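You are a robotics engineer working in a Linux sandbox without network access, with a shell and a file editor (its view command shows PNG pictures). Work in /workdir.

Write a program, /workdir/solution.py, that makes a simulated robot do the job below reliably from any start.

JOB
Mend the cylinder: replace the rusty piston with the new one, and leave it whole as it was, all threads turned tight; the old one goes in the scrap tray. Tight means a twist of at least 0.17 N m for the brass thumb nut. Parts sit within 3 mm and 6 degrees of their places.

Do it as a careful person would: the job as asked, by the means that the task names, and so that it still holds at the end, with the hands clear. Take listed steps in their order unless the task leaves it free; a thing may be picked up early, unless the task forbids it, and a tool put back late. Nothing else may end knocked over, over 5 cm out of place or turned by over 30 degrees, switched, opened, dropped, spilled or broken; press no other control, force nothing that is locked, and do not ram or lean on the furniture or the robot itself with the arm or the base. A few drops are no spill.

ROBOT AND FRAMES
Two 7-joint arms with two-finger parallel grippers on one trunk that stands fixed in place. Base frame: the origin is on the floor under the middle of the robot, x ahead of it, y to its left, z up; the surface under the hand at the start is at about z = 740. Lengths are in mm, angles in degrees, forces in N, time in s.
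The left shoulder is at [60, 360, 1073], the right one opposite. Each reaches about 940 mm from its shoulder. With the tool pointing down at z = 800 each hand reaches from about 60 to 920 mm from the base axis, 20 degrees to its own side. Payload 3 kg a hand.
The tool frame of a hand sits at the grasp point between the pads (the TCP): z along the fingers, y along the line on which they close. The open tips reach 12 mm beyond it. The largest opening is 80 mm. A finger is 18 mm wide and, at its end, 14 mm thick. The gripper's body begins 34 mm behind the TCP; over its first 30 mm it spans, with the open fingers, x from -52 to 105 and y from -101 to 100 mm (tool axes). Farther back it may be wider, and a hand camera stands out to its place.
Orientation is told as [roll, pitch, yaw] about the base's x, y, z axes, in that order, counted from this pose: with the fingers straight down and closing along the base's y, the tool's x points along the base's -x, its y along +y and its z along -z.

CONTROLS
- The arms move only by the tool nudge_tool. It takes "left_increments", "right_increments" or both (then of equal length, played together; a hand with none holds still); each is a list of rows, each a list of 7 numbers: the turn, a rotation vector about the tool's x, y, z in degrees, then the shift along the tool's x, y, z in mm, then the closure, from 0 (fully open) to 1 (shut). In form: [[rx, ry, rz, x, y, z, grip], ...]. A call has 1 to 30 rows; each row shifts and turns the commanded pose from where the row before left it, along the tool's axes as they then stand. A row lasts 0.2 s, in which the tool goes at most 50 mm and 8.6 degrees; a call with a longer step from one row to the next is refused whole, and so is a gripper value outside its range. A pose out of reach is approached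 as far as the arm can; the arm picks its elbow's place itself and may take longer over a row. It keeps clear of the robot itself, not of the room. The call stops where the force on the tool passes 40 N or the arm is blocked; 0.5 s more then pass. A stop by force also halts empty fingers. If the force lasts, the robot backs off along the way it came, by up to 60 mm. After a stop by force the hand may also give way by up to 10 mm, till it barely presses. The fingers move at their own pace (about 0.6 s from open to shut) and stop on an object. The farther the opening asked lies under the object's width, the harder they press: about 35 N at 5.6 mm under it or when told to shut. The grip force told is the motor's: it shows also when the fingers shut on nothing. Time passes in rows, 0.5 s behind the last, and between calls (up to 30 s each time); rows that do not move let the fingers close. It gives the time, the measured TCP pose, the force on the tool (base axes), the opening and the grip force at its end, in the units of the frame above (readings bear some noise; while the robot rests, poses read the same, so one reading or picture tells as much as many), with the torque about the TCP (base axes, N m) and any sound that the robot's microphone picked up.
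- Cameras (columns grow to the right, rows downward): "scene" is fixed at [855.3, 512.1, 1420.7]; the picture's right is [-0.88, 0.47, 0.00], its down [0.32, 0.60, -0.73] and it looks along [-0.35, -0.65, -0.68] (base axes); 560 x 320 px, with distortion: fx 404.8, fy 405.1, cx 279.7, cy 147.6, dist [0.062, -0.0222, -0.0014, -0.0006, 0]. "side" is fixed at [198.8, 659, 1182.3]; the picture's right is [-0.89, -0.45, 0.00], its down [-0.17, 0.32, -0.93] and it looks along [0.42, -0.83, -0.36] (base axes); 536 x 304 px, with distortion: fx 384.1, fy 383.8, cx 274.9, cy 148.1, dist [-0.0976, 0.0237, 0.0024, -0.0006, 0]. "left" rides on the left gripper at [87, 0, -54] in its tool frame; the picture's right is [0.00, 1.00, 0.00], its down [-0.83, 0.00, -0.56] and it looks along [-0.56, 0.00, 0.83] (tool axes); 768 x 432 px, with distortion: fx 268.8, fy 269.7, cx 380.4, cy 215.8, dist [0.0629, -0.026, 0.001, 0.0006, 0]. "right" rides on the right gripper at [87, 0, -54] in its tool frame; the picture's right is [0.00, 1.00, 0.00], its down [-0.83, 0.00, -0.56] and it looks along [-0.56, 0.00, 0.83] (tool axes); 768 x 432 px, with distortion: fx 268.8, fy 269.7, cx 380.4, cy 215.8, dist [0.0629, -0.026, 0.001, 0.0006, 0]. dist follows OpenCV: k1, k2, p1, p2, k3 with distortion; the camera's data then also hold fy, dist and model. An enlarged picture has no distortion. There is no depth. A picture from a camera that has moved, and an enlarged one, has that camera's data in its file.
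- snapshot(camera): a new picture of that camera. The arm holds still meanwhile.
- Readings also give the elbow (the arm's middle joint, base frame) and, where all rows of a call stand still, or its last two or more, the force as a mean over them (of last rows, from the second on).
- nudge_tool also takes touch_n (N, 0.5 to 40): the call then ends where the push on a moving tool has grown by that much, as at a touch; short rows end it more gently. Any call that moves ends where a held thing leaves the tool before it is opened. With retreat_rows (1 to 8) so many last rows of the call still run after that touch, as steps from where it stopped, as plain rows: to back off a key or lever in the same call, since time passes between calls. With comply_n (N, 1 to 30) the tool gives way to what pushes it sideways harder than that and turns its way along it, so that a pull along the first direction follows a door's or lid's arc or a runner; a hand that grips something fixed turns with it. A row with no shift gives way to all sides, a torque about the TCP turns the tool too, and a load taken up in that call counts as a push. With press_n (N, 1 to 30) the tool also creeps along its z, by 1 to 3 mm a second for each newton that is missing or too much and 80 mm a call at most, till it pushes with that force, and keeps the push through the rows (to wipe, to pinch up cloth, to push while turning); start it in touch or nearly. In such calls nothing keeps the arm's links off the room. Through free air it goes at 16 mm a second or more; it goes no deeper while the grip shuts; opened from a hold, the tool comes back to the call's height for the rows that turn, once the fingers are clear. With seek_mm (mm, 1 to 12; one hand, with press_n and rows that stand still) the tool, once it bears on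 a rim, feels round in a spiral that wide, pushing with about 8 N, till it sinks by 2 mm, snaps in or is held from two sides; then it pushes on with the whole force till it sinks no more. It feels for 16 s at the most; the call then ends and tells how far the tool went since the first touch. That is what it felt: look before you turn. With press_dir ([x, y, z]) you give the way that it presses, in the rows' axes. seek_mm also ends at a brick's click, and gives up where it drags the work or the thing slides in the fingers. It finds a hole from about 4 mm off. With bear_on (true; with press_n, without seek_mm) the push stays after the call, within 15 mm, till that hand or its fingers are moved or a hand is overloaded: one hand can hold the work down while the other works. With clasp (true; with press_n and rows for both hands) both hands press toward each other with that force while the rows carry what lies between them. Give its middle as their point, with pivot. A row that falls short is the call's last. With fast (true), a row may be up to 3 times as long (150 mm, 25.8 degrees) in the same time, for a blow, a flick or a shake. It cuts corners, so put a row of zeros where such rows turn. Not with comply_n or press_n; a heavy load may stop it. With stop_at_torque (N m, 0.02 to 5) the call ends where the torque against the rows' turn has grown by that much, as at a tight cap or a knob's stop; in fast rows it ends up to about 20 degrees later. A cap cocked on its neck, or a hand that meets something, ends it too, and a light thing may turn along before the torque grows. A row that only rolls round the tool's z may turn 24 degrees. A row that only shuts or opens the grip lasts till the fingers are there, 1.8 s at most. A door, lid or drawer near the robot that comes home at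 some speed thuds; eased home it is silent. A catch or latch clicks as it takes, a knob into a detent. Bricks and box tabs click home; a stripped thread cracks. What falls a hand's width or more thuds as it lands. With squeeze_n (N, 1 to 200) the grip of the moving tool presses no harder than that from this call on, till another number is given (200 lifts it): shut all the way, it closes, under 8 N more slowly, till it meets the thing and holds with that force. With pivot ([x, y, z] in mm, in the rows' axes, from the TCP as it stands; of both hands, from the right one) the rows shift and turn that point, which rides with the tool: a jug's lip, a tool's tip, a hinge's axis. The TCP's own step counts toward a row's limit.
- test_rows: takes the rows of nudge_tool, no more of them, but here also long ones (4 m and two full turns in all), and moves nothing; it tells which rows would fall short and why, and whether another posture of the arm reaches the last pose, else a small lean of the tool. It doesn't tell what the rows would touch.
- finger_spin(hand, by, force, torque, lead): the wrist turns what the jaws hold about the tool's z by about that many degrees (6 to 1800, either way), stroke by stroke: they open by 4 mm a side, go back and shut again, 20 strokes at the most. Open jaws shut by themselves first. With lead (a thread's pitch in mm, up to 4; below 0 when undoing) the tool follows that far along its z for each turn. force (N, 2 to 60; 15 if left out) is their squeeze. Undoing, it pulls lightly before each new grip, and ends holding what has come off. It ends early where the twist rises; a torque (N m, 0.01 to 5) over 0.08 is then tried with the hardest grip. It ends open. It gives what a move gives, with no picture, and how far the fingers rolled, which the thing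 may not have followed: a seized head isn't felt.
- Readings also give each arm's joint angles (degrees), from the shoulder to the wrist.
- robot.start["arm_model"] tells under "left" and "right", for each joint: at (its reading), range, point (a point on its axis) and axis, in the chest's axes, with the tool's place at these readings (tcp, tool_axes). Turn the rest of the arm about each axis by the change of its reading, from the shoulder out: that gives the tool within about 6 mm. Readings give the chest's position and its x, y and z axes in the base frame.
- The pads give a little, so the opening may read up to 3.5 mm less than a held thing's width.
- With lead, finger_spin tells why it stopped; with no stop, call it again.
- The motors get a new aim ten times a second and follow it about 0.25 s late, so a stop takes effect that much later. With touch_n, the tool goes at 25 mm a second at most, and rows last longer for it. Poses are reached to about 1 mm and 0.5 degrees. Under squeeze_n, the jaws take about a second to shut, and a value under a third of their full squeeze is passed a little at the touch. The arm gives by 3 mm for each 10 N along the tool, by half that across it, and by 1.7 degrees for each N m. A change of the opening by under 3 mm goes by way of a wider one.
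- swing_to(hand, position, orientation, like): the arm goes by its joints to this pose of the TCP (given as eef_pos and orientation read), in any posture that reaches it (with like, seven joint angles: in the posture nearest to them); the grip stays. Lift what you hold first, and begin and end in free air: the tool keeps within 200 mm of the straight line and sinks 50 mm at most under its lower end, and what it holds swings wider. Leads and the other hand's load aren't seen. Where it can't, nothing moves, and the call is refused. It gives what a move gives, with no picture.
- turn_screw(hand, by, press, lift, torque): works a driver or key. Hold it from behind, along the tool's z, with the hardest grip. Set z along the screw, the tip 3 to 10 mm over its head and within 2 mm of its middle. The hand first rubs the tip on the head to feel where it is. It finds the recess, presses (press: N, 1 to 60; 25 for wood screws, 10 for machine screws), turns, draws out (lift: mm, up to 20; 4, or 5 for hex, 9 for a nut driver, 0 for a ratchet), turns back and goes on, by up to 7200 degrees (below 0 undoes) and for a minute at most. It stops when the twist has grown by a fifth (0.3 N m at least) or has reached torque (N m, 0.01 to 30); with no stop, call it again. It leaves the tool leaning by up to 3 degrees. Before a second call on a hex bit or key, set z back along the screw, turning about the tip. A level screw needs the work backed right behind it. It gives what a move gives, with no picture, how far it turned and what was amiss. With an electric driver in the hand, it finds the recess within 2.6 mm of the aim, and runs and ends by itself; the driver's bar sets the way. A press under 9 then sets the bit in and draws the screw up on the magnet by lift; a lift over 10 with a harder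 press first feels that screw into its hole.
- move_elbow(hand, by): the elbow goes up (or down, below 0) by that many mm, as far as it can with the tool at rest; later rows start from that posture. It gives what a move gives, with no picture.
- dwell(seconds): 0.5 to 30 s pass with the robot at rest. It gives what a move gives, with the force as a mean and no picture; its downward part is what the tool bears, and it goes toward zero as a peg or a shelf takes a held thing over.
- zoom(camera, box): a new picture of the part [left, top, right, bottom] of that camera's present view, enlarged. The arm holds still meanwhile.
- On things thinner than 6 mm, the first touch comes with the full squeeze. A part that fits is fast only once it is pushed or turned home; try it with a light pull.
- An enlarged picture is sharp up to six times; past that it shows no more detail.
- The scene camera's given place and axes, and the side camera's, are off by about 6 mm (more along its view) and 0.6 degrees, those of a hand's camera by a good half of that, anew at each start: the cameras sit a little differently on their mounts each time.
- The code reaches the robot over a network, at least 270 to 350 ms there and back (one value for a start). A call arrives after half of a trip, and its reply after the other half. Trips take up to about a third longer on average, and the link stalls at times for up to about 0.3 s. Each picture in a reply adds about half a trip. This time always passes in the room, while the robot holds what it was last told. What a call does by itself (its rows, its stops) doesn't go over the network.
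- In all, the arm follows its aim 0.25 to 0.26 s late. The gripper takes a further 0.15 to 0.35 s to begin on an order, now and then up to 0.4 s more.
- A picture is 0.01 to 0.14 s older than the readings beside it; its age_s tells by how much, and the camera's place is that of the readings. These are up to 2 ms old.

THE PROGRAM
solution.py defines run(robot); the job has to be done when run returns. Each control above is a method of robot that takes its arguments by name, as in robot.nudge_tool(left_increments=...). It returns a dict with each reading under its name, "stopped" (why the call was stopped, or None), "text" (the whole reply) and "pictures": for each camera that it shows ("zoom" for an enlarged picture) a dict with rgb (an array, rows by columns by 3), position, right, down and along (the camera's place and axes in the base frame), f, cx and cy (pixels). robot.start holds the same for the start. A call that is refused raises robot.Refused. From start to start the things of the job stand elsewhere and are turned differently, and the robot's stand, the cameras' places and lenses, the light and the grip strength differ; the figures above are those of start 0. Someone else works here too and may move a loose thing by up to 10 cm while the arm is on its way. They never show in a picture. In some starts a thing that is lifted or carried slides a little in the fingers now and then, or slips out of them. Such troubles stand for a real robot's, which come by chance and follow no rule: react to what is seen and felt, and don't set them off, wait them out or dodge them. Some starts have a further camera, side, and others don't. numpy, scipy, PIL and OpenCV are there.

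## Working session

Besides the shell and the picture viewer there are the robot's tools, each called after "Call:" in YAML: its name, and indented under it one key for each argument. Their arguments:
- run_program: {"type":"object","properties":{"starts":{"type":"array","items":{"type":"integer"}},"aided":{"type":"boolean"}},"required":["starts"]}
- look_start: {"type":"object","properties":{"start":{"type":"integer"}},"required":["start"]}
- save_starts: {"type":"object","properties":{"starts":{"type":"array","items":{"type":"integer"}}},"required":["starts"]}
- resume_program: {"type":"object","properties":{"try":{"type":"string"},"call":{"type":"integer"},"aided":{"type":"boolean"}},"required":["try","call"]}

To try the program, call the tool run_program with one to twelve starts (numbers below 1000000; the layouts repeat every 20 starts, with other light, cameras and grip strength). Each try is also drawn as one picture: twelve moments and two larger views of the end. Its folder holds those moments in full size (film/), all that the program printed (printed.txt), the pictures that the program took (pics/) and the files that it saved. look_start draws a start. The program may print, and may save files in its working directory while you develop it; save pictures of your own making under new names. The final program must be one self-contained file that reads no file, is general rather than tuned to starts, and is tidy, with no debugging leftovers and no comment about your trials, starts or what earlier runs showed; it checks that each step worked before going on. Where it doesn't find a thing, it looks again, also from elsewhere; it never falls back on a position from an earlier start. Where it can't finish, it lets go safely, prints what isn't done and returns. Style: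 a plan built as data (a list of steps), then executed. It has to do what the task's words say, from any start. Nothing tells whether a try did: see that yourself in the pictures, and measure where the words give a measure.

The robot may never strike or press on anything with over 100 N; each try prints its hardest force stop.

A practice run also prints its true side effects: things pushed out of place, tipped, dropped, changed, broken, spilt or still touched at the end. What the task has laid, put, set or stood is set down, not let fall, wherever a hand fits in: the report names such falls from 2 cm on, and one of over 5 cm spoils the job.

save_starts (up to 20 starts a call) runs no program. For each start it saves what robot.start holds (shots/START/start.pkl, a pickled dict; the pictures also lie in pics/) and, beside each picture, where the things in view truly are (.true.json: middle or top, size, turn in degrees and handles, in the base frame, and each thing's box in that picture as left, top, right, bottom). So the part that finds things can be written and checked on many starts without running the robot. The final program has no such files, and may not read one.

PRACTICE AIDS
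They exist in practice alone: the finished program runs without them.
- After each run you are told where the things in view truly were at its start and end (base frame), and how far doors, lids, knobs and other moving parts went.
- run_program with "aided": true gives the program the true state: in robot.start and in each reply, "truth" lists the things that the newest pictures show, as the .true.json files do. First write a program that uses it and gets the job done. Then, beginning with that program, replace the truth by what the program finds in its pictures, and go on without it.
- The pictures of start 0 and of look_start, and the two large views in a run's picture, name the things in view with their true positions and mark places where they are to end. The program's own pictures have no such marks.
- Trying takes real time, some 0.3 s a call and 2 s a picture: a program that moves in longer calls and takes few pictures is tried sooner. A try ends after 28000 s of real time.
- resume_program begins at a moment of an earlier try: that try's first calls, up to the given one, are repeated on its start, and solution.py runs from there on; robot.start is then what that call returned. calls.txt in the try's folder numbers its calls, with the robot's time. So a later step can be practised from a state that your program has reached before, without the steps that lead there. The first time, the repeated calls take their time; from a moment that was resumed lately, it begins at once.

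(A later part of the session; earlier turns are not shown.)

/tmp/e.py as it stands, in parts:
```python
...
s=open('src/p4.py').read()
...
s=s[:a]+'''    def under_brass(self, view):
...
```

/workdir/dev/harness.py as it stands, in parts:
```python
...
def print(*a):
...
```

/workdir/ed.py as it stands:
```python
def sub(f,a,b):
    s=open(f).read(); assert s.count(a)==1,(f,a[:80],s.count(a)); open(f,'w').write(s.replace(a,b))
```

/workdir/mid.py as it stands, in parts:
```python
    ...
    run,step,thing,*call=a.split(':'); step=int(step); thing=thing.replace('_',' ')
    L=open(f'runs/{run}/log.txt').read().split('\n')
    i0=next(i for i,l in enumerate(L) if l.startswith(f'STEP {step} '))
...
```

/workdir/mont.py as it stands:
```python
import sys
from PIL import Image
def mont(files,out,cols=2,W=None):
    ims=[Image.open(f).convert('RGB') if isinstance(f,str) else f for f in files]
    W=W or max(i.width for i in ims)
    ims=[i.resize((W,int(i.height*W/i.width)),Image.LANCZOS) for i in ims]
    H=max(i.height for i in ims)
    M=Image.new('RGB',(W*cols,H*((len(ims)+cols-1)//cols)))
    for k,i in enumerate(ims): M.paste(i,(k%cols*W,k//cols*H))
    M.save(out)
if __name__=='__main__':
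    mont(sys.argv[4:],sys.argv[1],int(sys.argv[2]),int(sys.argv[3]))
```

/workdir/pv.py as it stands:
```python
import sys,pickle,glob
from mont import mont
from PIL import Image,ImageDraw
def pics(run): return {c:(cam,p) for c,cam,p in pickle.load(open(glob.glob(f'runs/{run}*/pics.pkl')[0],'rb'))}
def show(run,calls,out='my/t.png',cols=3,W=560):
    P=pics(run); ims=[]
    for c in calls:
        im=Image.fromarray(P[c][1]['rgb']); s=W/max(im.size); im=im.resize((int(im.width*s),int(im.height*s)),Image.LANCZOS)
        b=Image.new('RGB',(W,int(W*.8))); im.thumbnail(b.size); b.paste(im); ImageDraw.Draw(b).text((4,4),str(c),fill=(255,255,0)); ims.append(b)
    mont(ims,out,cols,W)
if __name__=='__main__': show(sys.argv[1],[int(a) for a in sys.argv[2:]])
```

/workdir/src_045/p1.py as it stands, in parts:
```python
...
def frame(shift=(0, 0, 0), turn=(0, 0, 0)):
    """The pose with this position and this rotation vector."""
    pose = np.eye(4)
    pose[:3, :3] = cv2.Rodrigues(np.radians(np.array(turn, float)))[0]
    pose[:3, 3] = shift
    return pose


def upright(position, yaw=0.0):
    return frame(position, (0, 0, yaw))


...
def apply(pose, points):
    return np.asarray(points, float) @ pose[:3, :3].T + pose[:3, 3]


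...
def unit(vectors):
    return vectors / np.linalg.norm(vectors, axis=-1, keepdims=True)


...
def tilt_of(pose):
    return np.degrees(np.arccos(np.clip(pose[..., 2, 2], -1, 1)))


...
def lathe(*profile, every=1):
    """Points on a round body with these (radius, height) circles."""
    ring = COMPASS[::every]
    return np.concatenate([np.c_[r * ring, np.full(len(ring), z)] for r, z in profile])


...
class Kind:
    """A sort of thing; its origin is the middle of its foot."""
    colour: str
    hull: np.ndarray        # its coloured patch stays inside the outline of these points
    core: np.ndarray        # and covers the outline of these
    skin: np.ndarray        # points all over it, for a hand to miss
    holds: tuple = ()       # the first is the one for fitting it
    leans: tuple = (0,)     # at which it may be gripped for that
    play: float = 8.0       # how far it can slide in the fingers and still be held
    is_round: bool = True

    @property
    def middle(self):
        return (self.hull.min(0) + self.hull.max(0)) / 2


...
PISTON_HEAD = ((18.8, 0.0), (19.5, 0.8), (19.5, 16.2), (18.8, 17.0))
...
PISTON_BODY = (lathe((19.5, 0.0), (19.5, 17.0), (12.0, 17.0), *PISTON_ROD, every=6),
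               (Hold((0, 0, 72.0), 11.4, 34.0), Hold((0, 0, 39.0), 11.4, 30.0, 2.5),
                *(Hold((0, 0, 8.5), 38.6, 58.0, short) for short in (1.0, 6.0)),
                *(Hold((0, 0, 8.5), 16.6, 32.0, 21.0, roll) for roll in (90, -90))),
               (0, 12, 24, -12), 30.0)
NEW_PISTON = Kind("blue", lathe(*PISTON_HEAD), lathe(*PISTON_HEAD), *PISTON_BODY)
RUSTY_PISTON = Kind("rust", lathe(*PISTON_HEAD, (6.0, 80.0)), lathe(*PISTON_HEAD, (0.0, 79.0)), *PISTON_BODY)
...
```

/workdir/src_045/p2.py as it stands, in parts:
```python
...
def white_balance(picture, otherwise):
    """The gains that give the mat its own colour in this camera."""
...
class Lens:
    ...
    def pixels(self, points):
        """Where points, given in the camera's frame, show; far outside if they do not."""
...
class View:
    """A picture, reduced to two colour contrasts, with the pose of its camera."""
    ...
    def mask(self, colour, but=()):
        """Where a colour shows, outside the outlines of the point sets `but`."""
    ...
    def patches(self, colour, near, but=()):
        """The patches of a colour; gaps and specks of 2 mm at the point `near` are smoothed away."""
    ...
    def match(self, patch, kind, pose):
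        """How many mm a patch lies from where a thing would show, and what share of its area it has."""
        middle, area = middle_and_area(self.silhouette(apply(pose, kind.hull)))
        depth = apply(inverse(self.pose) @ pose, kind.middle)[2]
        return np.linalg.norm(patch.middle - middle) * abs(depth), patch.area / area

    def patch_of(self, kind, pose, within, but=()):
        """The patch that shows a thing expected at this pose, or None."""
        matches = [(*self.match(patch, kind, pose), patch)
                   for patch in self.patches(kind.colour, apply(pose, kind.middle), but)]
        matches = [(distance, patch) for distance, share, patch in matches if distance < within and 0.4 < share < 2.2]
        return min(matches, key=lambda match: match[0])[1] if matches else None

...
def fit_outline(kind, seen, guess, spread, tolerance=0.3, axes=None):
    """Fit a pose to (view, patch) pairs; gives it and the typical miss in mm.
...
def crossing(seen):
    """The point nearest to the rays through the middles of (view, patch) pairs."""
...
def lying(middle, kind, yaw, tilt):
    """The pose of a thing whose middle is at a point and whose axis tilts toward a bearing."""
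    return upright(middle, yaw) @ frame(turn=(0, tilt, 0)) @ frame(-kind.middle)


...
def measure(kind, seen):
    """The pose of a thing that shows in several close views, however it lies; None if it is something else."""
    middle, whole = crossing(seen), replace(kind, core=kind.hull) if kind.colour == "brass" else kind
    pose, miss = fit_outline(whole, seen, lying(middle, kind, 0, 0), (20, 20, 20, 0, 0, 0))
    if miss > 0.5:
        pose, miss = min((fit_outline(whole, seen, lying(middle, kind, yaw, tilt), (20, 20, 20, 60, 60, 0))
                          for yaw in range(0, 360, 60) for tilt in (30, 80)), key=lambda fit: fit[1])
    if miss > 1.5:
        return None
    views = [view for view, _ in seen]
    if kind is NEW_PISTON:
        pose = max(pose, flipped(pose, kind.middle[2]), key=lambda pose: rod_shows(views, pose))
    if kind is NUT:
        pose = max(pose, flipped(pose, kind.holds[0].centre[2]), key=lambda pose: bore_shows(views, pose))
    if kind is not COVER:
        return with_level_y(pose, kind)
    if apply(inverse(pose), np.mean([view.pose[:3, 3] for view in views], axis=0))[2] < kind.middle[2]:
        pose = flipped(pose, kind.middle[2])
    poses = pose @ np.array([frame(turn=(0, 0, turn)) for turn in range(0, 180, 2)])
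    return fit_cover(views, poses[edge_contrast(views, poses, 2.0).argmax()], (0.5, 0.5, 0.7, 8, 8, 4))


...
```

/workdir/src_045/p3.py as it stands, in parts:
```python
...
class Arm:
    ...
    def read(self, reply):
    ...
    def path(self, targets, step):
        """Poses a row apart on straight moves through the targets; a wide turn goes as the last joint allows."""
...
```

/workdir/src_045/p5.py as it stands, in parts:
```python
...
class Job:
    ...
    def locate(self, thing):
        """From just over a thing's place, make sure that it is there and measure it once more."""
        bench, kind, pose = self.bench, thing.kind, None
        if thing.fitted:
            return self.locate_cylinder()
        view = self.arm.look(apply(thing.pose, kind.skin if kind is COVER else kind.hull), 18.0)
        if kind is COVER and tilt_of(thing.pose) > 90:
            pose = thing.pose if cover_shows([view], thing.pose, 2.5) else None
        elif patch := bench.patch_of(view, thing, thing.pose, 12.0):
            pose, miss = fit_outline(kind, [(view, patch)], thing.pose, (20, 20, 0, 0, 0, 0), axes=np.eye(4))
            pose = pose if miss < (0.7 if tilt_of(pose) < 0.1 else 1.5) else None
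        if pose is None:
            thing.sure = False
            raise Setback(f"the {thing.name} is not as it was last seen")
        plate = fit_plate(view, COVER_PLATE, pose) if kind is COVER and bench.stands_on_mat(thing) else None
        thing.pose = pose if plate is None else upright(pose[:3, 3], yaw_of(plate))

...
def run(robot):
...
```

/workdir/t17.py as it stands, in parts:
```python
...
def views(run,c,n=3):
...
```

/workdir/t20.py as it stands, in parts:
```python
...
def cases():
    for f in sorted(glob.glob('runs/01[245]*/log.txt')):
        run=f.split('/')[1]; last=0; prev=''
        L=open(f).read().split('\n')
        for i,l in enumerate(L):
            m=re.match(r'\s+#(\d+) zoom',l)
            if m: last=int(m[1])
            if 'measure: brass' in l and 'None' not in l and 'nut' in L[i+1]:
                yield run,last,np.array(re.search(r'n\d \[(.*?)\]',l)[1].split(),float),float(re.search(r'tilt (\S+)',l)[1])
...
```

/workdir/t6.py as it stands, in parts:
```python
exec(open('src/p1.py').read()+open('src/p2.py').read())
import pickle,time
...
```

View /workdir/runs/046_start355/film.png

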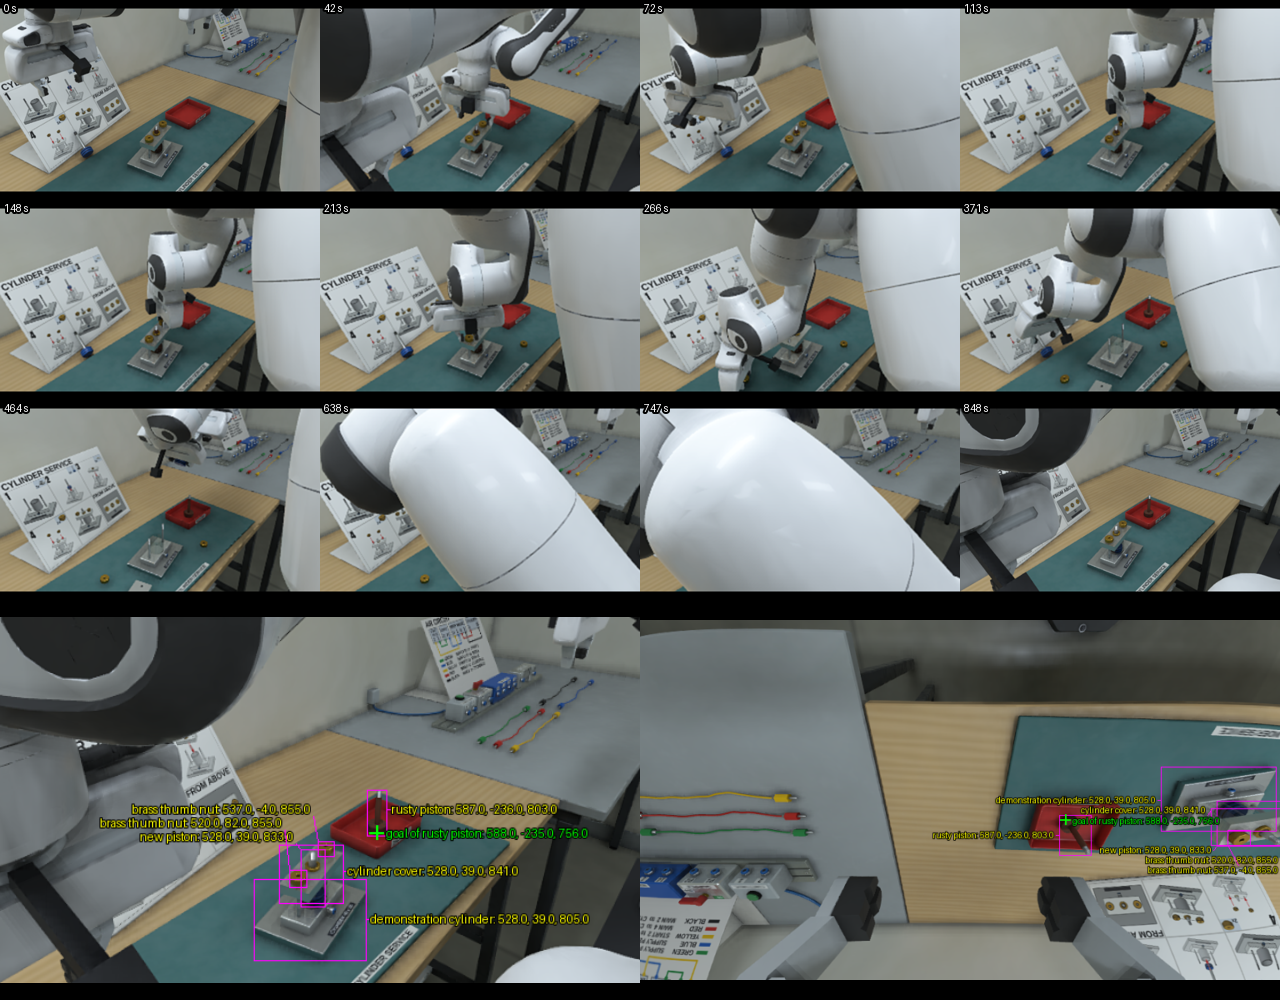

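```bash
cd /workdir && ls runs/046_start355/pics | sed -n '100,150p' | tr '\n' ' '; P=runs/046_start355/pics; python3 mont.py my/l15.png 3 400 $P/158_*.png $P/173_*.png $P/188_*.png $P/167_*.png $P/169_*.png $P/171_*.png; cat pv2.py | head -40; cat ev.py | head -60
```

```text
203_zoom.png 205_zoom.json 205_zoom.png 208_zoom.json 208_zoom.png 210_zoom.json 210_zoom.png 213_left.json 213_left.png 215_left.json 215_left.png 217_left.json 217_left.png 220_zoom.json 220_zoom.png 222_zoom.json 222_zoom.png 224_zoom.json 224_zoom.png 226_zoom.json 226_zoom.png 255_right.json 255_right.png 257_right.json 257_right.png 259_right.json 259_right.png 261_zoom.json 261_zoom.png 263_zoom.json 263_zoom.png 265_zoom.json 265_zoom.png 267_zoom.json 267_zoom.png 274_zoom.json 274_zoom.png 276_zoom.json 276_zoom.png 277_zoom.json 277_zoom.png 285_right.json 285_right.png 289_zoom.json 289_zoom.png 294_zoom.json 294_zoom.png 296_zoom.json 296_zoom.png 297_zoom.json 297_zoom.png import sys
from pv import pics
from mont import mont
from PIL import Image,ImageDraw
def show(items,out='my/t.png',cols=6,W=300,ratio=1.0):
    ims=[]; cache={}
    for run,c in items:
        P=cache.setdefault(run,None) or pics(run); cache[run]=P
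        im=Image.fromarray(P[c][1]['rgb']); s=min(W/im.width,W*ratio/im.height); im=im.resize((int(im.width*s),int(im.height*s)),Image.LANCZOS)
        b=Image.new('RGB',(W,int(W*ratio))); b.paste(im); ImageDraw.Draw(b).text((4,4),f'{run[-2:]}#{c}',fill=(255,255,0)); ims.append(b)
    mont(ims,out,cols,W)
def before(run,c,n=3):
    return [(run,k) for k in sorted(pics(run)) if k<=c][-n:]
if __name__=='__main__':
    it=[]
    for a in sys.argv[1:]:
        r,c=a.split(':'); it+=before(r,int(c))
    show(it)
# python3 ev.py KIND [all] : measure() on the saved examinations
from t17 import *
import multiprocessing as mp
cv2.setNumThreads(1)
CASES=pickle.load(open('cases.pkl','rb'))
def prepared(c):
    kind=globals()[c['kind']]; t=c['truth']
    vs=[View(p,c['gains'],c['corr']) for p in c['pics']]
    for v,p in zip(vs,c['pics']): v.rgb=p['rgb']
    but=[]
    if kind.colour=='brass':
        for o in c['all'] or []:
            if 'centre' in o and o['centre']!=t['centre'] and o['tilt']<1:
                if o['name']=='brass thumb nut': but.append(1.12*(NUT.hull-NUT.middle)+o['centre'])
                if o['name']=='cylinder cover': but.append(1.12*(COVER.hull-COVER.middle)+o['centre']+np.array((0,0,10)))
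    seen=[(v,v.patch_of(kind,frame(c['point']-kind.middle),20.0,but)) for v in vs]
    return kind,t,vs,[s for s in seen if s[1]]
def one(i):
    c=CASES[i]; kind,t,vs,seen=prepared(c)
    loc=apply(inverse(c['cyl']),t['centre']).round()
    head=f"{i} {c['run'][1:3]}/{c['run'][9:]}#{c['call']} at {loc} tilt {t['tilt']}: n{len(seen)}"
    pose=measure(kind,seen) if len(seen)>=2 else None
    if kind is COVER and not seen:
        b=Bench(); b.cylinder=c['cyl']; ps=[b.cover_on_its_back(v,c['point'],20.) for v in vs]; ps=[p for p in ps if p is not None]
        pose=fit_cover(vs,ps[1],(4,4,4,14,7,3)) if len(ps)>=2 else None
    if pose is None: return 99,head+' None'
    d=apply(pose,(0,0,{NUT:7.5,COVER:13}.get(kind,47)))-t['centre']; dt=tilt_of(pose)-t['tilt']
    dy=nearest_angle(heading_of(pose)-t['yaw'],0,180) if kind is COVER else 0
    return max(np.linalg.norm(d)/2.2,abs(dt)/5,abs(dy)/5),head+f" d {d.round(1)} dtilt {dt:.0f} dyaw {dy:.0f}"
if __name__=='__main__':
    idx=[i for i,c in enumerate(CASES) if c['kind']==sys.argv[1]]
    with mp.get_context('fork').Pool(2) as p: res=p.map(one,idx,1)
    for bad,text in res:
        if bad>1 or 'all' in sys.argv: print(text)
    print(len(res),'cases; bad',sum(b>1 for b,_ in res),'median',np.median([b for b,_ in res]).round(2))Traceback (most recent call last):
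  File "/workdir/mont.py", line 12, in <module>
    mont(sys.argv[4:],sys.argv[1],int(sys.argv[2]),int(sys.argv[3]))
    ~~~~^^^^^^^^^^^^^^^^^^^^^^^^^^^^^^^^^^^^^^^^^^^^^^^^^^^^^^^^^^^^
  File "/workdir/mont.py", line 4, in mont
    ims=[Image.open(f).convert('RGB') if isinstance(f,str) else f for f in files]
         ~~~~~~~~~~^^^
    fp = builtins.open(filename, "rb")
FileNotFoundError: [Errno 2] No such file or directory: 'runs/046_start355/pics/173_*.png'
```

View /workdir/my/l15.png

```text
The path /workdir/my/l15.png does not exist. Please provide a valid path.
```

```bash
cd /workdir && P=runs/046_start355/pics; ls $P | grep png | sed -n '28,66p' | tr '\n' ' '; echo; grep -c . runs/046_start355/calls.txt; cat t17.py; cat pv.py | head -20; cat $P/158_zoom.json | head -c 700
```

```text
101_zoom.png 130_zoom.png 132_zoom.png 138_zoom.png 140_left.png 145_zoom.png 150_zoom.png 153_zoom.png 158_zoom.png 160_right.png 164_zoom.png 171_right.png 178_right.png 180_right.png 182_zoom.png 185_zoom.png 187_zoom.png 189_right.png 194_zoom.png 197_left.png 199_left.png 201_left.png 203_zoom.png 205_zoom.png 208_zoom.png 210_zoom.png 213_left.png 215_left.png 217_left.png 220_zoom.png 222_zoom.png 224_zoom.png 226_zoom.png 255_right.png 257_right.png 259_right.png 261_zoom.png 263_zoom.png 265_zoom.png 
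381
import pickle,glob,sys,numpy as np,cv2
from pv import pics
from PIL import Image
exec(''.join(open(f).read() for f in sorted(glob.glob('src/p*.py'))))
np.set_printoptions(precision=2,suppress=True,linewidth=200)
import re
def arms(run):
    return pickle.load(open(glob.glob(f'runs/{run}*/state_3.pkl')[0],'rb'))[2]['arms']
_c={}
def views(run,c,n=3):
    if run not in _c: _c[run]=pics(run),arms(run)
    P,A=_c[run]; out=[]
    for k in [k for k in sorted(P) if k<=c][-n:]:
        cam,p=P[k]
        w=[j for j in sorted(P) if j<k and P[j][0]==cam and P[j][1]['rgb'].shape[1]==768 and 'dist' in P[j][1] and np.any(P[j][1]['dist'])]
        g=white_balance(P[w[-1]][1],A[cam]['gains'])
        v=View(p,g,A[cam]['correction']); v.rgb=p['rgb']; v.truth=p.get('truth'); out.append(v)
    return out
CASES=[('015_start71',79),('014_start46',473),('014_start52',305),('014_start43',77),('014_start55',431),('015_start71',115),('014_start55',523),('014_start46',558)]
if __name__=='__main__':
    rows=[]
    for run,c in CASES:
        row=[]
        for v in views(run,c):
            h,w=v.rgb.shape[:2]; s=slice(h//2-110,h//2+130),slice(w//2-110,w//2+130)
            y=np.clip(v.yellow*400,0,255).astype(np.uint8); m=v.mask('brass')*255
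            row+= [v.rgb[s], np.dstack([m,y,y//2])[s]]
        rows.append(np.hstack(row))
    Image.fromarray(np.vstack(rows)).resize((1200,1600)).save('my/t.png')
    v=views('015_start71',115)[-1]; h,w=v.rgb.shape[:2]
    print(v.rgb[h//2+10,w//2-50:w//2+60:12],v.yellow[h//2+10,w//2-50:w//2+60:12],v.warm[h//2+10,w//2-50:w//2+60:12])
import sys,pickle,glob
from mont import mont
from PIL import Image,ImageDraw
def pics(run): return {c:(cam,p) for c,cam,p in pickle.load(open(glob.glob(f'runs/{run}*/pics.pkl')[0],'rb'))}
def show(run,calls,out='my/t.png',cols=3,W=560):
    P=pics(run); ims=[]
    for c in calls:
        im=Image.fromarray(P[c][1]['rgb']); s=W/max(im.size); im=im.resize((int(im.width*s),int(im.height*s)),Image.LANCZOS)
        b=Image.new('RGB',(W,int(W*.8))); im.thumbnail(b.size); b.paste(im); ImageDraw.Draw(b).text((4,4),str(c),fill=(255,255,0)); ims.append(b)
    mont(ims,out,cols,W)
if __name__=='__main__': show(sys.argv[1],[int(a) for a in sys.argv[2:]])
{"position": [483.5, 127.6, 880.6], "right": [-0.9643, -0.2649, 0.0007], "down": [-0.219, 0.7982, 0.5612], "along": [-0.1493, 0.541, -0.8277], "f": 388.8, "cx": 381.8, "cy": 225.2, "age_s": 0.032}
```

```bash
cd /workdir && P=runs/046_start355/pics; python3 mont.py my/l15.png 3 400 $P/194_zoom.png $P/210_zoom.png $P/226_zoom.png $P/203_zoom.png $P/205_zoom.png $P/208_zoom.png
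```

```text
(no output)
```

View /workdir/my/l15.png

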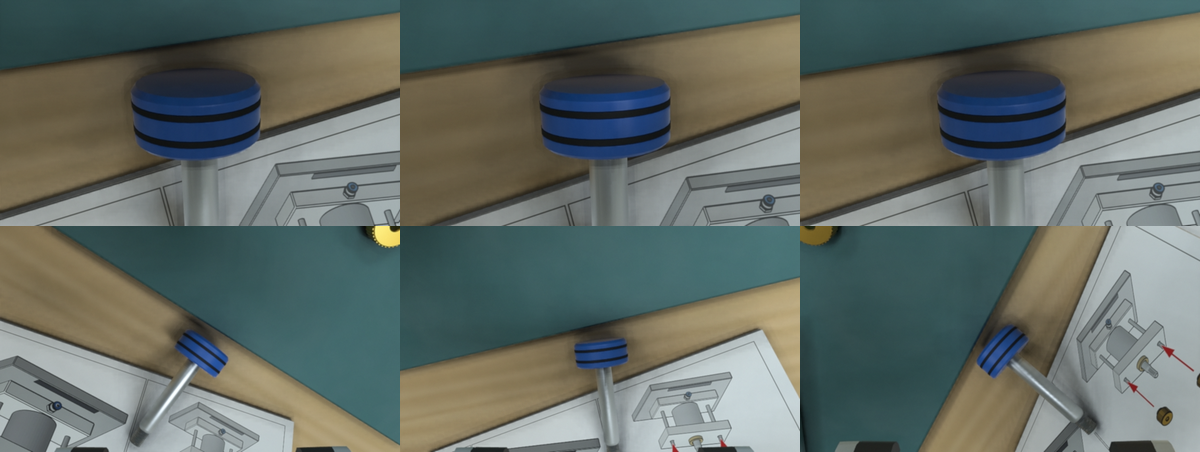

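```bash
cd /workdir && cat > t36.py <<'EOF'
from t17 import *
import json
def load(run,n,cam='left'):
    f=glob.glob(f'runs/{run}/pics/{n:03d}_*.png')[0]
    p=json.load(open(f[:-4]+'.json')); p['rgb']=np.array(Image.open(f).convert('RGB')); return p
rows=[]
g=white_balance(load('046_start355',199),np.ones(3)); print(g)
tiles=[];tiles2=[]
for n in (194,210,226):
    p=load('046_start355',n); v=View(p,g)
    m=v.mask('blue'); im=p['rgb'].copy()
    pts=max(v.patches('blue',np.array([712,170,762.])),key=lambda q:q.area)
    px=v.lens.pixels(np.c_[pts.edge,np.ones(len(pts.edge))]).round().astype(int)
    im2=np.dstack([m*255,np.clip(-v.yellow*600,0,255),np.clip(-v.warm*600,0,255)]).astype(np.uint8)
    for x,y in px: cv2.circle(im,(int(x),int(y)),2,(255,0,0),-1)
    tiles.append(im[:,im.shape[1]//2-200:im.shape[1]//2+200]); tiles2.append(im2[:,im.shape[1]//2-200:im.shape[1]//2+200])
    h,w=m.shape
    if n==194:
        for y in range(120,200,5): print(y,p['rgb'][y,w//2-10],round(float(v.yellow[y,w//2-10]),2),round(float(v.warm[y,w//2-10]),2))
Image.fromarray(np.vstack([np.hstack(tiles),np.hstack(tiles2)])).save('my/l15b.png')
EOF
python3 t36.py
```

```text
[1.03 1.   0.95]
120 [41 37 30] 0.11 0.06
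125 [40 37 30] 0.11 0.05
130 [33 31 30] 0.04 0.04
135 [34 33 40] -0.05 0.02
140 [42 42 47] -0.03 0.01
145 [41 42 48] -0.04 0.01
150 [40 41 48] -0.05 -0.0
155 [37 40 49] -0.06 -0.02
160 [34 40 52] -0.1 -0.06
165 [32 40 53] -0.11 -0.08
170 [30 38 53] -0.12 -0.09
175 [27 37 54] -0.14 -0.12
180 [28 39 58] -0.16 -0.13
185 [27 40 60] -0.16 -0.16
190 [21 49 90] -0.25 -0.34
195 [20 49 94] -0.27 -0.36
```

View /workdir/my/l15b.png

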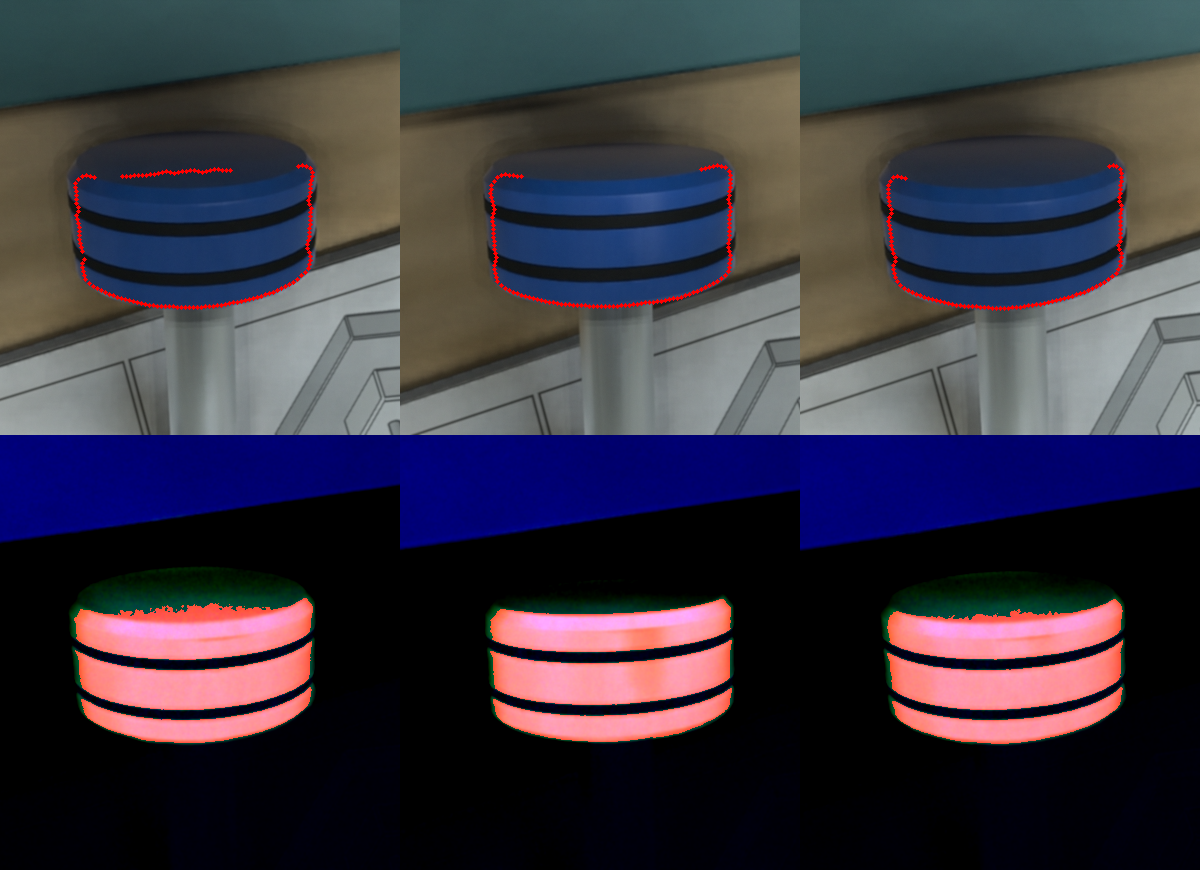

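```bash
cd /workdir && cat > t37.py <<'EOF'
# margins of measure() and locate() for the leaning piston, over all runs of layouts 15 and 19 (any build)
from t17 import *
import json, os, multiprocessing as mp
cv2.setNumThreads(1)
def load(f):
    p=json.load(open(f[:-4]+'.json')); p['rgb']=np.array(Image.open(f).convert('RGB')); return p
def truth(start):
    # foot pose from the told middle, for tilt 62.5
    mid,head={15:((751,163.7,778),-9.5),19:((753,-40,778),2.4)}[start%20]
    return upright(mid,head)@frame(turn=(0,62.5,0))@frame((0,0,-47))
def one(run):
    start=int(run.split('start')[1]); T=truth(start); out=[]
    files=sorted(f for f in glob.glob(run+'/pics/*.png') if os.path.exists(f[:-4]+'.json'))
    g=np.ones(3); mid=apply(T,NEW_PISTON.middle)
    for f in files[:125]:
        name=os.path.basename(f)
        if 'scene' in name or 'side' in name: continue
        j=json.load(open(f[:-4]+'.json'))
        if 'zoom' not in name: wide=f; continue
        d=mid-np.array(j['position'])
        if np.linalg.norm(d)>175 or unit(d)@j['along']<0.985: continue
        v=View(load(f),white_balance(load(wide),np.ones(3)))
        patch=v.patch_of(NEW_PISTON,T,14.0)
        if patch is None: continue
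        res=[]
        for kind in (NEW_PISTON,replace(NEW_PISTON,core=lathe((19.5,8.5)))):
            for dt in (-4,0,4):
                G=T@frame((0,0,8.5),(0,dt,0))@frame((0,0,-8.5))
                pose,miss=fit_outline(kind,[(v,patch)],G,(20,20,0,0,0,0),axes=np.eye(4)); res.append(miss)
        out.append(f"{run[5:]} {name[:3]} dist {np.linalg.norm(d):.0f} now {np.array(res[:3])} band {np.array(res[3:])}")
    return out
if __name__=='__main__':
    runs=[r for r in sorted(glob.glob('runs/0*_start*')) if int(r.split('start')[1])%20 in (15,19) and r[5:8]>='015' and os.path.isdir(r+'/pics')]
    with mp.get_context('fork').Pool(2) as p:
        for o in p.map(one,runs,1):
            for l in o: print(l)
EOF
time python3 t37.py 2>&1 | tail -60
```

```text
029_start175 192 dist 136 now [0.31 0.24 0.29] band [0.25 0.14 0.1 ]
029_start179 191 dist 137 now [1.21 1.22 1.48] band [0. 0. 0.]
041_start255 193 dist 138 now [1.15 0.68 0.66] band [0. 0. 0.]
041_start259 185 dist 138 now [1.11 1.1  1.31] band [0. 0. 0.]
041_start275 205 dist 136 now [1.59 1.59 1.76] band [0. 0. 0.]
043_start295 191 dist 139 now [0.33 0.3  0.46] band [0. 0. 0.]
043_start299 187 dist 137 now [1.67 1.69 1.57] band [0. 0. 0.]
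043_start315 236 dist 140 now [0.33 0.34 0.46] band [0. 0. 0.]
043_start319 193 dist 135 now [0.61 0.65 0.73] band [0. 0. 0.]
044_start295 194 dist 137 now [0.3  0.3  0.45] band [0. 0. 0.]
044_start295 217 dist 140 now [0.36 0.28 0.36] band [0.04 0.   0.  ]
044_start299 185 dist 138 now [1.21 1.98 1.9 ] band [0. 0. 0.]
044_start315 226 dist 133 now [0.71 0.52 0.49] band [0. 0. 0.]
044_start315 249 dist 138 now [0.37 0.37 0.42] band [0. 0. 0.]
044_start319 187 dist 138 now [0.57 0.61 0.61] band [0. 0. 0.]
044_start319 210 dist 139 now [0.53 0.55 0.62] band [0. 0. 0.]
044_start335 198 dist 135 now [1.18 1.05 1.72] band [0. 0. 0.]
044_start339 188 dist 136 now [0.28 0.2  0.4 ] band [0.04 0.   0.  ]
044_start339 217 dist 138 now [0.32 0.2  0.29] band [0.04 0.   0.  ]
046_start355 194 dist 133 now [1.51 1.23 1.77] band [0. 0. 0.]
046_start355 210 dist 141 now [1.1  1.54 1.73] band [0. 0. 0.]
046_start355 226 dist 135 now [1.59 1.11 0.79] band [0. 0. 0.]
046_start359 186 dist 136 now [1.37 1.32 1.44] band [0. 0. 0.]
046_start375 227 dist 137 now [1.45 1.25 1.78] band [0. 0. 0.]
046_start379 196 dist 137 now [0.88 0.85 1.07] band [0. 0. 0.]
046_start395 196 dist 137 now [0.91 1.15 1.35] band [0. 0. 0.]
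046_start395 213 dist 138 now [0.94 0.98 1.34] band [0. 0. 0.]
real	0m2.707s
user	0m3.716s
sys	0m0.224s
```

```bash
cd /workdir && cat > t38.py <<'EOF'
# final miss inside measure() for the first examination of the leaning piston in harness runs
from t17 import *
import os, multiprocessing as mp
cv2.setNumThreads(1)
def one(run):
    L=open(run+'/log.txt').read().split('\n'); out=[]; last=None
    for l in L:
        m=re.match(r'  #(\d+) zoom',l)
        if m: last=int(m[1])
        m=re.match(r'\s+measure: blue n\d (None|\[(.*?)\] yaw (\S+) tilt (\S+))',l)
        if m and (m[1]=='None' or 40<float(m[4])<80):
            try: vs=views(run[5:],last)
            except Exception as e: out.append(f'{run} {e!r}'[:80]); continue
            start=int(run.split('start')[1]); mid,head={15:((751,163.7,778),-9.5),19:((753,-40,778),2.4)}[start%20]
            T=upright(mid,head)@frame(turn=(0,62.5,0))@frame((0,0,-47))
            seen=[(v,v.patch_of(NEW_PISTON,T,20.)) for v in vs]; seen=[s for s in seen if s[1]]
            if len(seen)<2: out.append(f'{run} #{last} n{len(seen)}'); continue
            middle=crossing(seen)
            pose,miss=min((fit_outline(NEW_PISTON,seen,lying(middle,NEW_PISTON,yaw,tilt),(20,20,20,60,60,0)) for yaw in range(0,360,60) for tilt in (30,80)),key=lambda f:f[1])
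            t=tilt_of(pose); out.append(f'{run[5:]} #{last} miss {miss:.2f} tilt {min(t,180-t):.1f} d {apply(pose,NEW_PISTON.middle)-apply(T,NEW_PISTON.middle)}')
    return out
if __name__=='__main__':
    runs=[r for r in sorted(glob.glob('runs/0*_start*')) if int(r.split('start')[1])%20 in (15,19) and r[5:8]>='015' and os.path.exists(r+'/log.txt') and os.path.exists(r+'/state_3.pkl')]
    with mp.get_context('fork').Pool(2) as p:
        for o in p.map(one,runs,1):
            for l in o: print(l)
EOF
time python3 t38.py 2>&1 | tail -40
```

```text
runs/016_start75 IndexError('list index out of range')
runs/016_start79 IndexError('list index out of range')
runs/017_start115 IndexError('list index out of range')
runs/017_start119 IndexError('list index out of range')
runs/026_start135 IndexError('list index out of range')
runs/026_start139 IndexError('list index out of range')
runs/027_start155 IndexError('list index out of range')
runs/027_start159 IndexError('list index out of range')
043_start295 #37 miss 0.95 tilt 61.0 d [0.08 0.59 1.54]
043_start299 #36 miss 0.63 tilt 60.1 d [ 1.05 -1.1   1.6 ]
043_start315 #37 miss 1.05 tilt 65.4 d [-0.96 -0.87  2.  ]
043_start319 #36 miss 0.55 tilt 60.8 d [ 1.03 -0.72  0.83]
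044_start295 #37 miss 0.90 tilt 60.0 d [0.2  0.47 1.36]
044_start295 #178 miss 0.90 tilt 60.3 d [-0.67  1.24  1.05]
044_start299 #36 miss 0.92 tilt 62.7 d [ 1.15 -1.15  0.7 ]
044_start315 #37 miss 1.35 tilt 60.8 d [0.42 1.35 1.76]
044_start315 #208 miss 1.06 tilt 65.1 d [-1.7   0.78  1.57]
044_start319 #36 miss 0.49 tilt 61.0 d [ 1.19 -0.91  0.92]
044_start319 #172 miss 0.50 tilt 61.4 d [ 0.47 -1.12  1.29]
044_start335 #37 miss 0.83 tilt 64.5 d [-0.65 -0.02 -0.2 ]
044_start339 #37 miss 0.45 tilt 60.5 d [ 1.01 -1.17  0.94]
044_start339 #174 miss 0.40 tilt 60.8 d [ 0.97 -0.42  0.93]
real	0m11.344s
user	0m18.959s
sys	0m0.739s
```

```bash
cd /workdir && cat > t39.py <<'EOF'
import re,glob,numpy as np,collections
D=collections.defaultdict(list)
for f in sorted(glob.glob('runs/0*/log.txt')):
    if f[5:8]<'025': continue
    L=open(f).read().split('\n')
    for i,l in enumerate(L):
        m=re.search(r'fit_cameras: n(\d+).*miss (\S+)',l)
        if m and not any('fit_cameras' in x for x in L[i+1:i+8]): D['cameras (0.35)'].append((float(m[2]),f[5:-8])); D['camera sightings (-12)'].append((-int(m[1]),f[5:-8]))
        m=re.search(r'fit_outline: (\w+) n1 .* tilt (\S+) miss (\S+)',l)
        if m and m[1]!='red':
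            nxt=' '.join(L[i+1:i+3])
            if 'leave_nut' in L[i+1]: continue
            if 'see_grip' in L[i+1]: key='grip (0.5) '+m[1]
            elif 'see_grip' in nxt or 'sit in the fingers' in nxt or 'fit_outline' in L[i+1]: key='grip first stage '+m[1]
            else: key=('locate upright (0.7) ' if float(m[2])<0.1 else 'locate tilted (1.5) ')+m[1]
            D[key].append((float(m[3]),f[5:-8]))
for k,v in sorted(D.items()):
    a=np.array([x for x,_ in v]); print(f'{k:32} n{len(a):4} p50 {np.percentile(a,50):.2f} p90 {np.percentile(a,90):.2f} p98 {np.percentile(a,98):.2f} top',[(x,r[1:3]+'/'+r[9:]) for x,r in sorted(v)[-4:]])
EOF
python3 t39.py; for s in 357 358; do ls runs/046_start$s/pics | grep png | tr '\n' ' ' | sed 's/.png//g; s/_zoom/z/g; s/_left/L/g; s/_right/R/g' | cut -c150-700; echo; done
```

```text
camera sightings (-12)           n  69 p50 -20.00 p90 -20.00 p98 -10.00 top [(-20, '44/339'), (-10, '26/134'), (-10, '26/139'), (-4, '26/138')]
cameras (0.35)                   n  69 p50 0.13 p90 0.16 p98 0.17 top [(0.16, '30/203'), (0.16, '30/211'), (0.17, '26/141'), (0.17, '27/159')]
grip (0.5) blue                  n 134 p50 0.14 p90 0.20 p98 0.25 top [(0.25, '27/149'), (0.26, '27/150'), (0.28, '37/230'), (0.32, '26/136')]
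grip (0.5) brass                 n 753 p50 0.06 p90 0.10 p98 0.17 top [(0.22, '26/138'), (0.23, '27/159'), (0.24, '30/210'), (0.25, '25/126')]
grip first stage blue            n   1 p50 0.67 p90 0.67 p98 0.67 top [(0.67, '26/134')]
locate tilted (1.5) blue         n  24 p50 0.95 p90 1.33 p98 1.42 top [(1.27, '44/315'), (1.36, '43/315'), (1.38, '44/295'), (1.46, '43/295')]
locate tilted (1.5) brass        n  11 p50 0.20 p90 0.48 p98 2.68 top [(0.22, '27/148'), (0.23, '30/200'), (0.48, '30/205'), (3.23, '30/205')]
locate tilted (1.5) rust         n   2 p50 0.44 p90 0.54 p98 0.56 top [(0.32, '30/200'), (0.56, '25/122')]
locate upright (0.7) blue        n  68 p50 0.17 p90 0.21 p98 0.22 top [(0.22, '26/133'), (0.22, '31/223'), (0.22, '37/230'), (0.23, '27/148')]
locate upright (0.7) brass       n 360 p50 0.09 p90 0.15 p98 0.21 top [(0.24, '30/207'), (0.25, '30/207'), (0.26, '25/130'), (0.42, '30/209')]
locate upright (0.7) rust        n   4 p50 0.16 p90 0.20 p98 0.20 top [(0.12, '26/136'), (0.12, '30/203'), (0.2, '26/137'), (0.2, '30/205')]
124z 126z 131z 134L 137z 144z 146z 151z 154L 157z 166L 174R 176R 178z 180z 182z 185R 188z 193z 196z 197z 203z 212L 214L 216L 219z 221z 223z 225z 230z 232z 233z 242L 245z 251z 253z 254z 262L 265z 270z 272z 273z 278z 302z 304L 307z 313z 315z 316z 342z 344z 352z 354z 360z 362z 391z 393z 404z 

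134z 136z 142z 144R 147z 154z 156z 162z 164R 167z 174R 181R 183R 185z 187z 190z 192R 195L 197L 200z 202z 204z 207z 212z 215z 216z 225L 228L 230L 232z 234z 236z 240z 245z 247z 248z 252z 258L 261z 268z 270z 271z 275z 298z 300R 303z 306R 308R 310R 312z 314z 316z 318z 324z 326z 327z 354z 356z 363z 365z 373z 375z 397z 399z 411z 
```

```bash
cd /workdir && A=runs/046_start357/pics; B=runs/046_start358/pics; python3 mont.py my/t.png 4 300 $A/188_zoom.png $A/193_zoom.png $A/197_zoom.png $A/203_zoom.png $B/300_right.png $B/303_zoom.png $B/306_right.png $B/318_zoom.png
```

```text
(no output)
```

View /workdir/my/t.png

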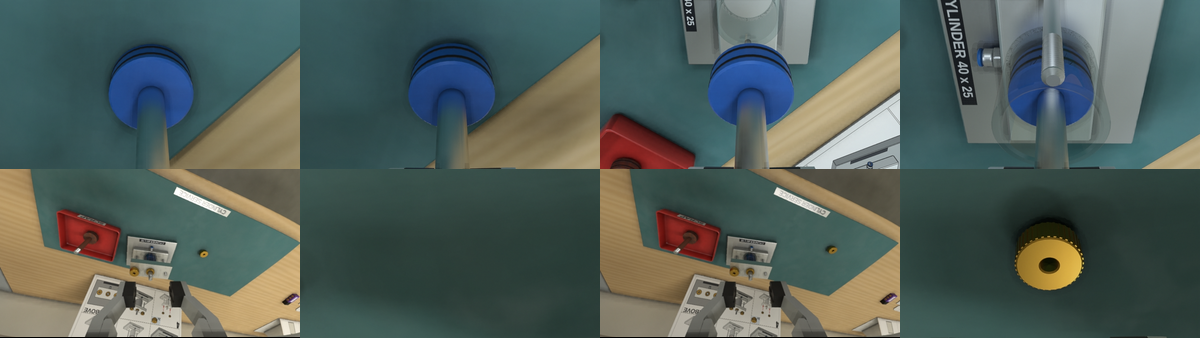

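```bash
cd /workdir && cat > e_.py <<'EOF'
from ed import sub
sub("src/p1.py", '''    is_round: bool = True
''', '''    is_round: bool = True
    misfit: float = 1.5     # of its patch while it is tilted; a face seen at a grazing angle loses its colour
''')
sub("src/p1.py", '''lathe(*PISTON_HEAD), lathe(*PISTON_HEAD), *PISTON_BODY)''', '''lathe(*PISTON_HEAD), lathe(*PISTON_HEAD), *PISTON_BODY, misfit=3.0)''')
sub("src/p2.py", '''    if miss > 1.5:
''', '''    if miss > kind.misfit:
''')
sub("src/p5.py", '''else 1.5) else None''', '''else kind.misfit) else None''')
EOF
python3 e_.py && diff -r src src_045; awk 'length>120' src/p*.py; python3 ev.py NEW_PISTON | tail -5; python3 build.py final && python3 -m py_compile solution.py && cp solution.py final_047.py && rm -rf src_047 && cp -r src src_047 && md5sum solution.py
```

```text
diff -r src/p1.py src_045/p1.py
164d163
<     misfit: float = 1.5     # of its patch while it is tilted; a face seen at a grazing angle loses its colour
211c210
< NEW_PISTON = Kind("blue", lathe(*PISTON_HEAD), lathe(*PISTON_HEAD), *PISTON_BODY, misfit=3.0)
---
> NEW_PISTON = Kind("blue", lathe(*PISTON_HEAD), lathe(*PISTON_HEAD), *PISTON_BODY)
diff -r src/p2.py src_045/p2.py
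318c318
<     if miss > kind.misfit:
---
>     if miss > 1.5:
diff -r src/p5.py src_045/p5.py
147c147
<             pose = pose if miss < (0.7 if tilt_of(pose) < 0.1 else kind.misfit) else None
---
>             pose = pose if miss < (0.7 if tilt_of(pose) < 0.1 else 1.5) else None
1898 lines
bb21ee10d30c415b0a2bff5d6c181547  solution.py
Traceback (most recent call last):
  File "/workdir/ev.py", line 5, in <module>
    CASES=pickle.load(open('cases.pkl','rb'))
                      ~~~~^^^^^^^^^^^^^^^^^^
FileNotFoundError: [Errno 2] No such file or directory: 'cases.pkl'
```

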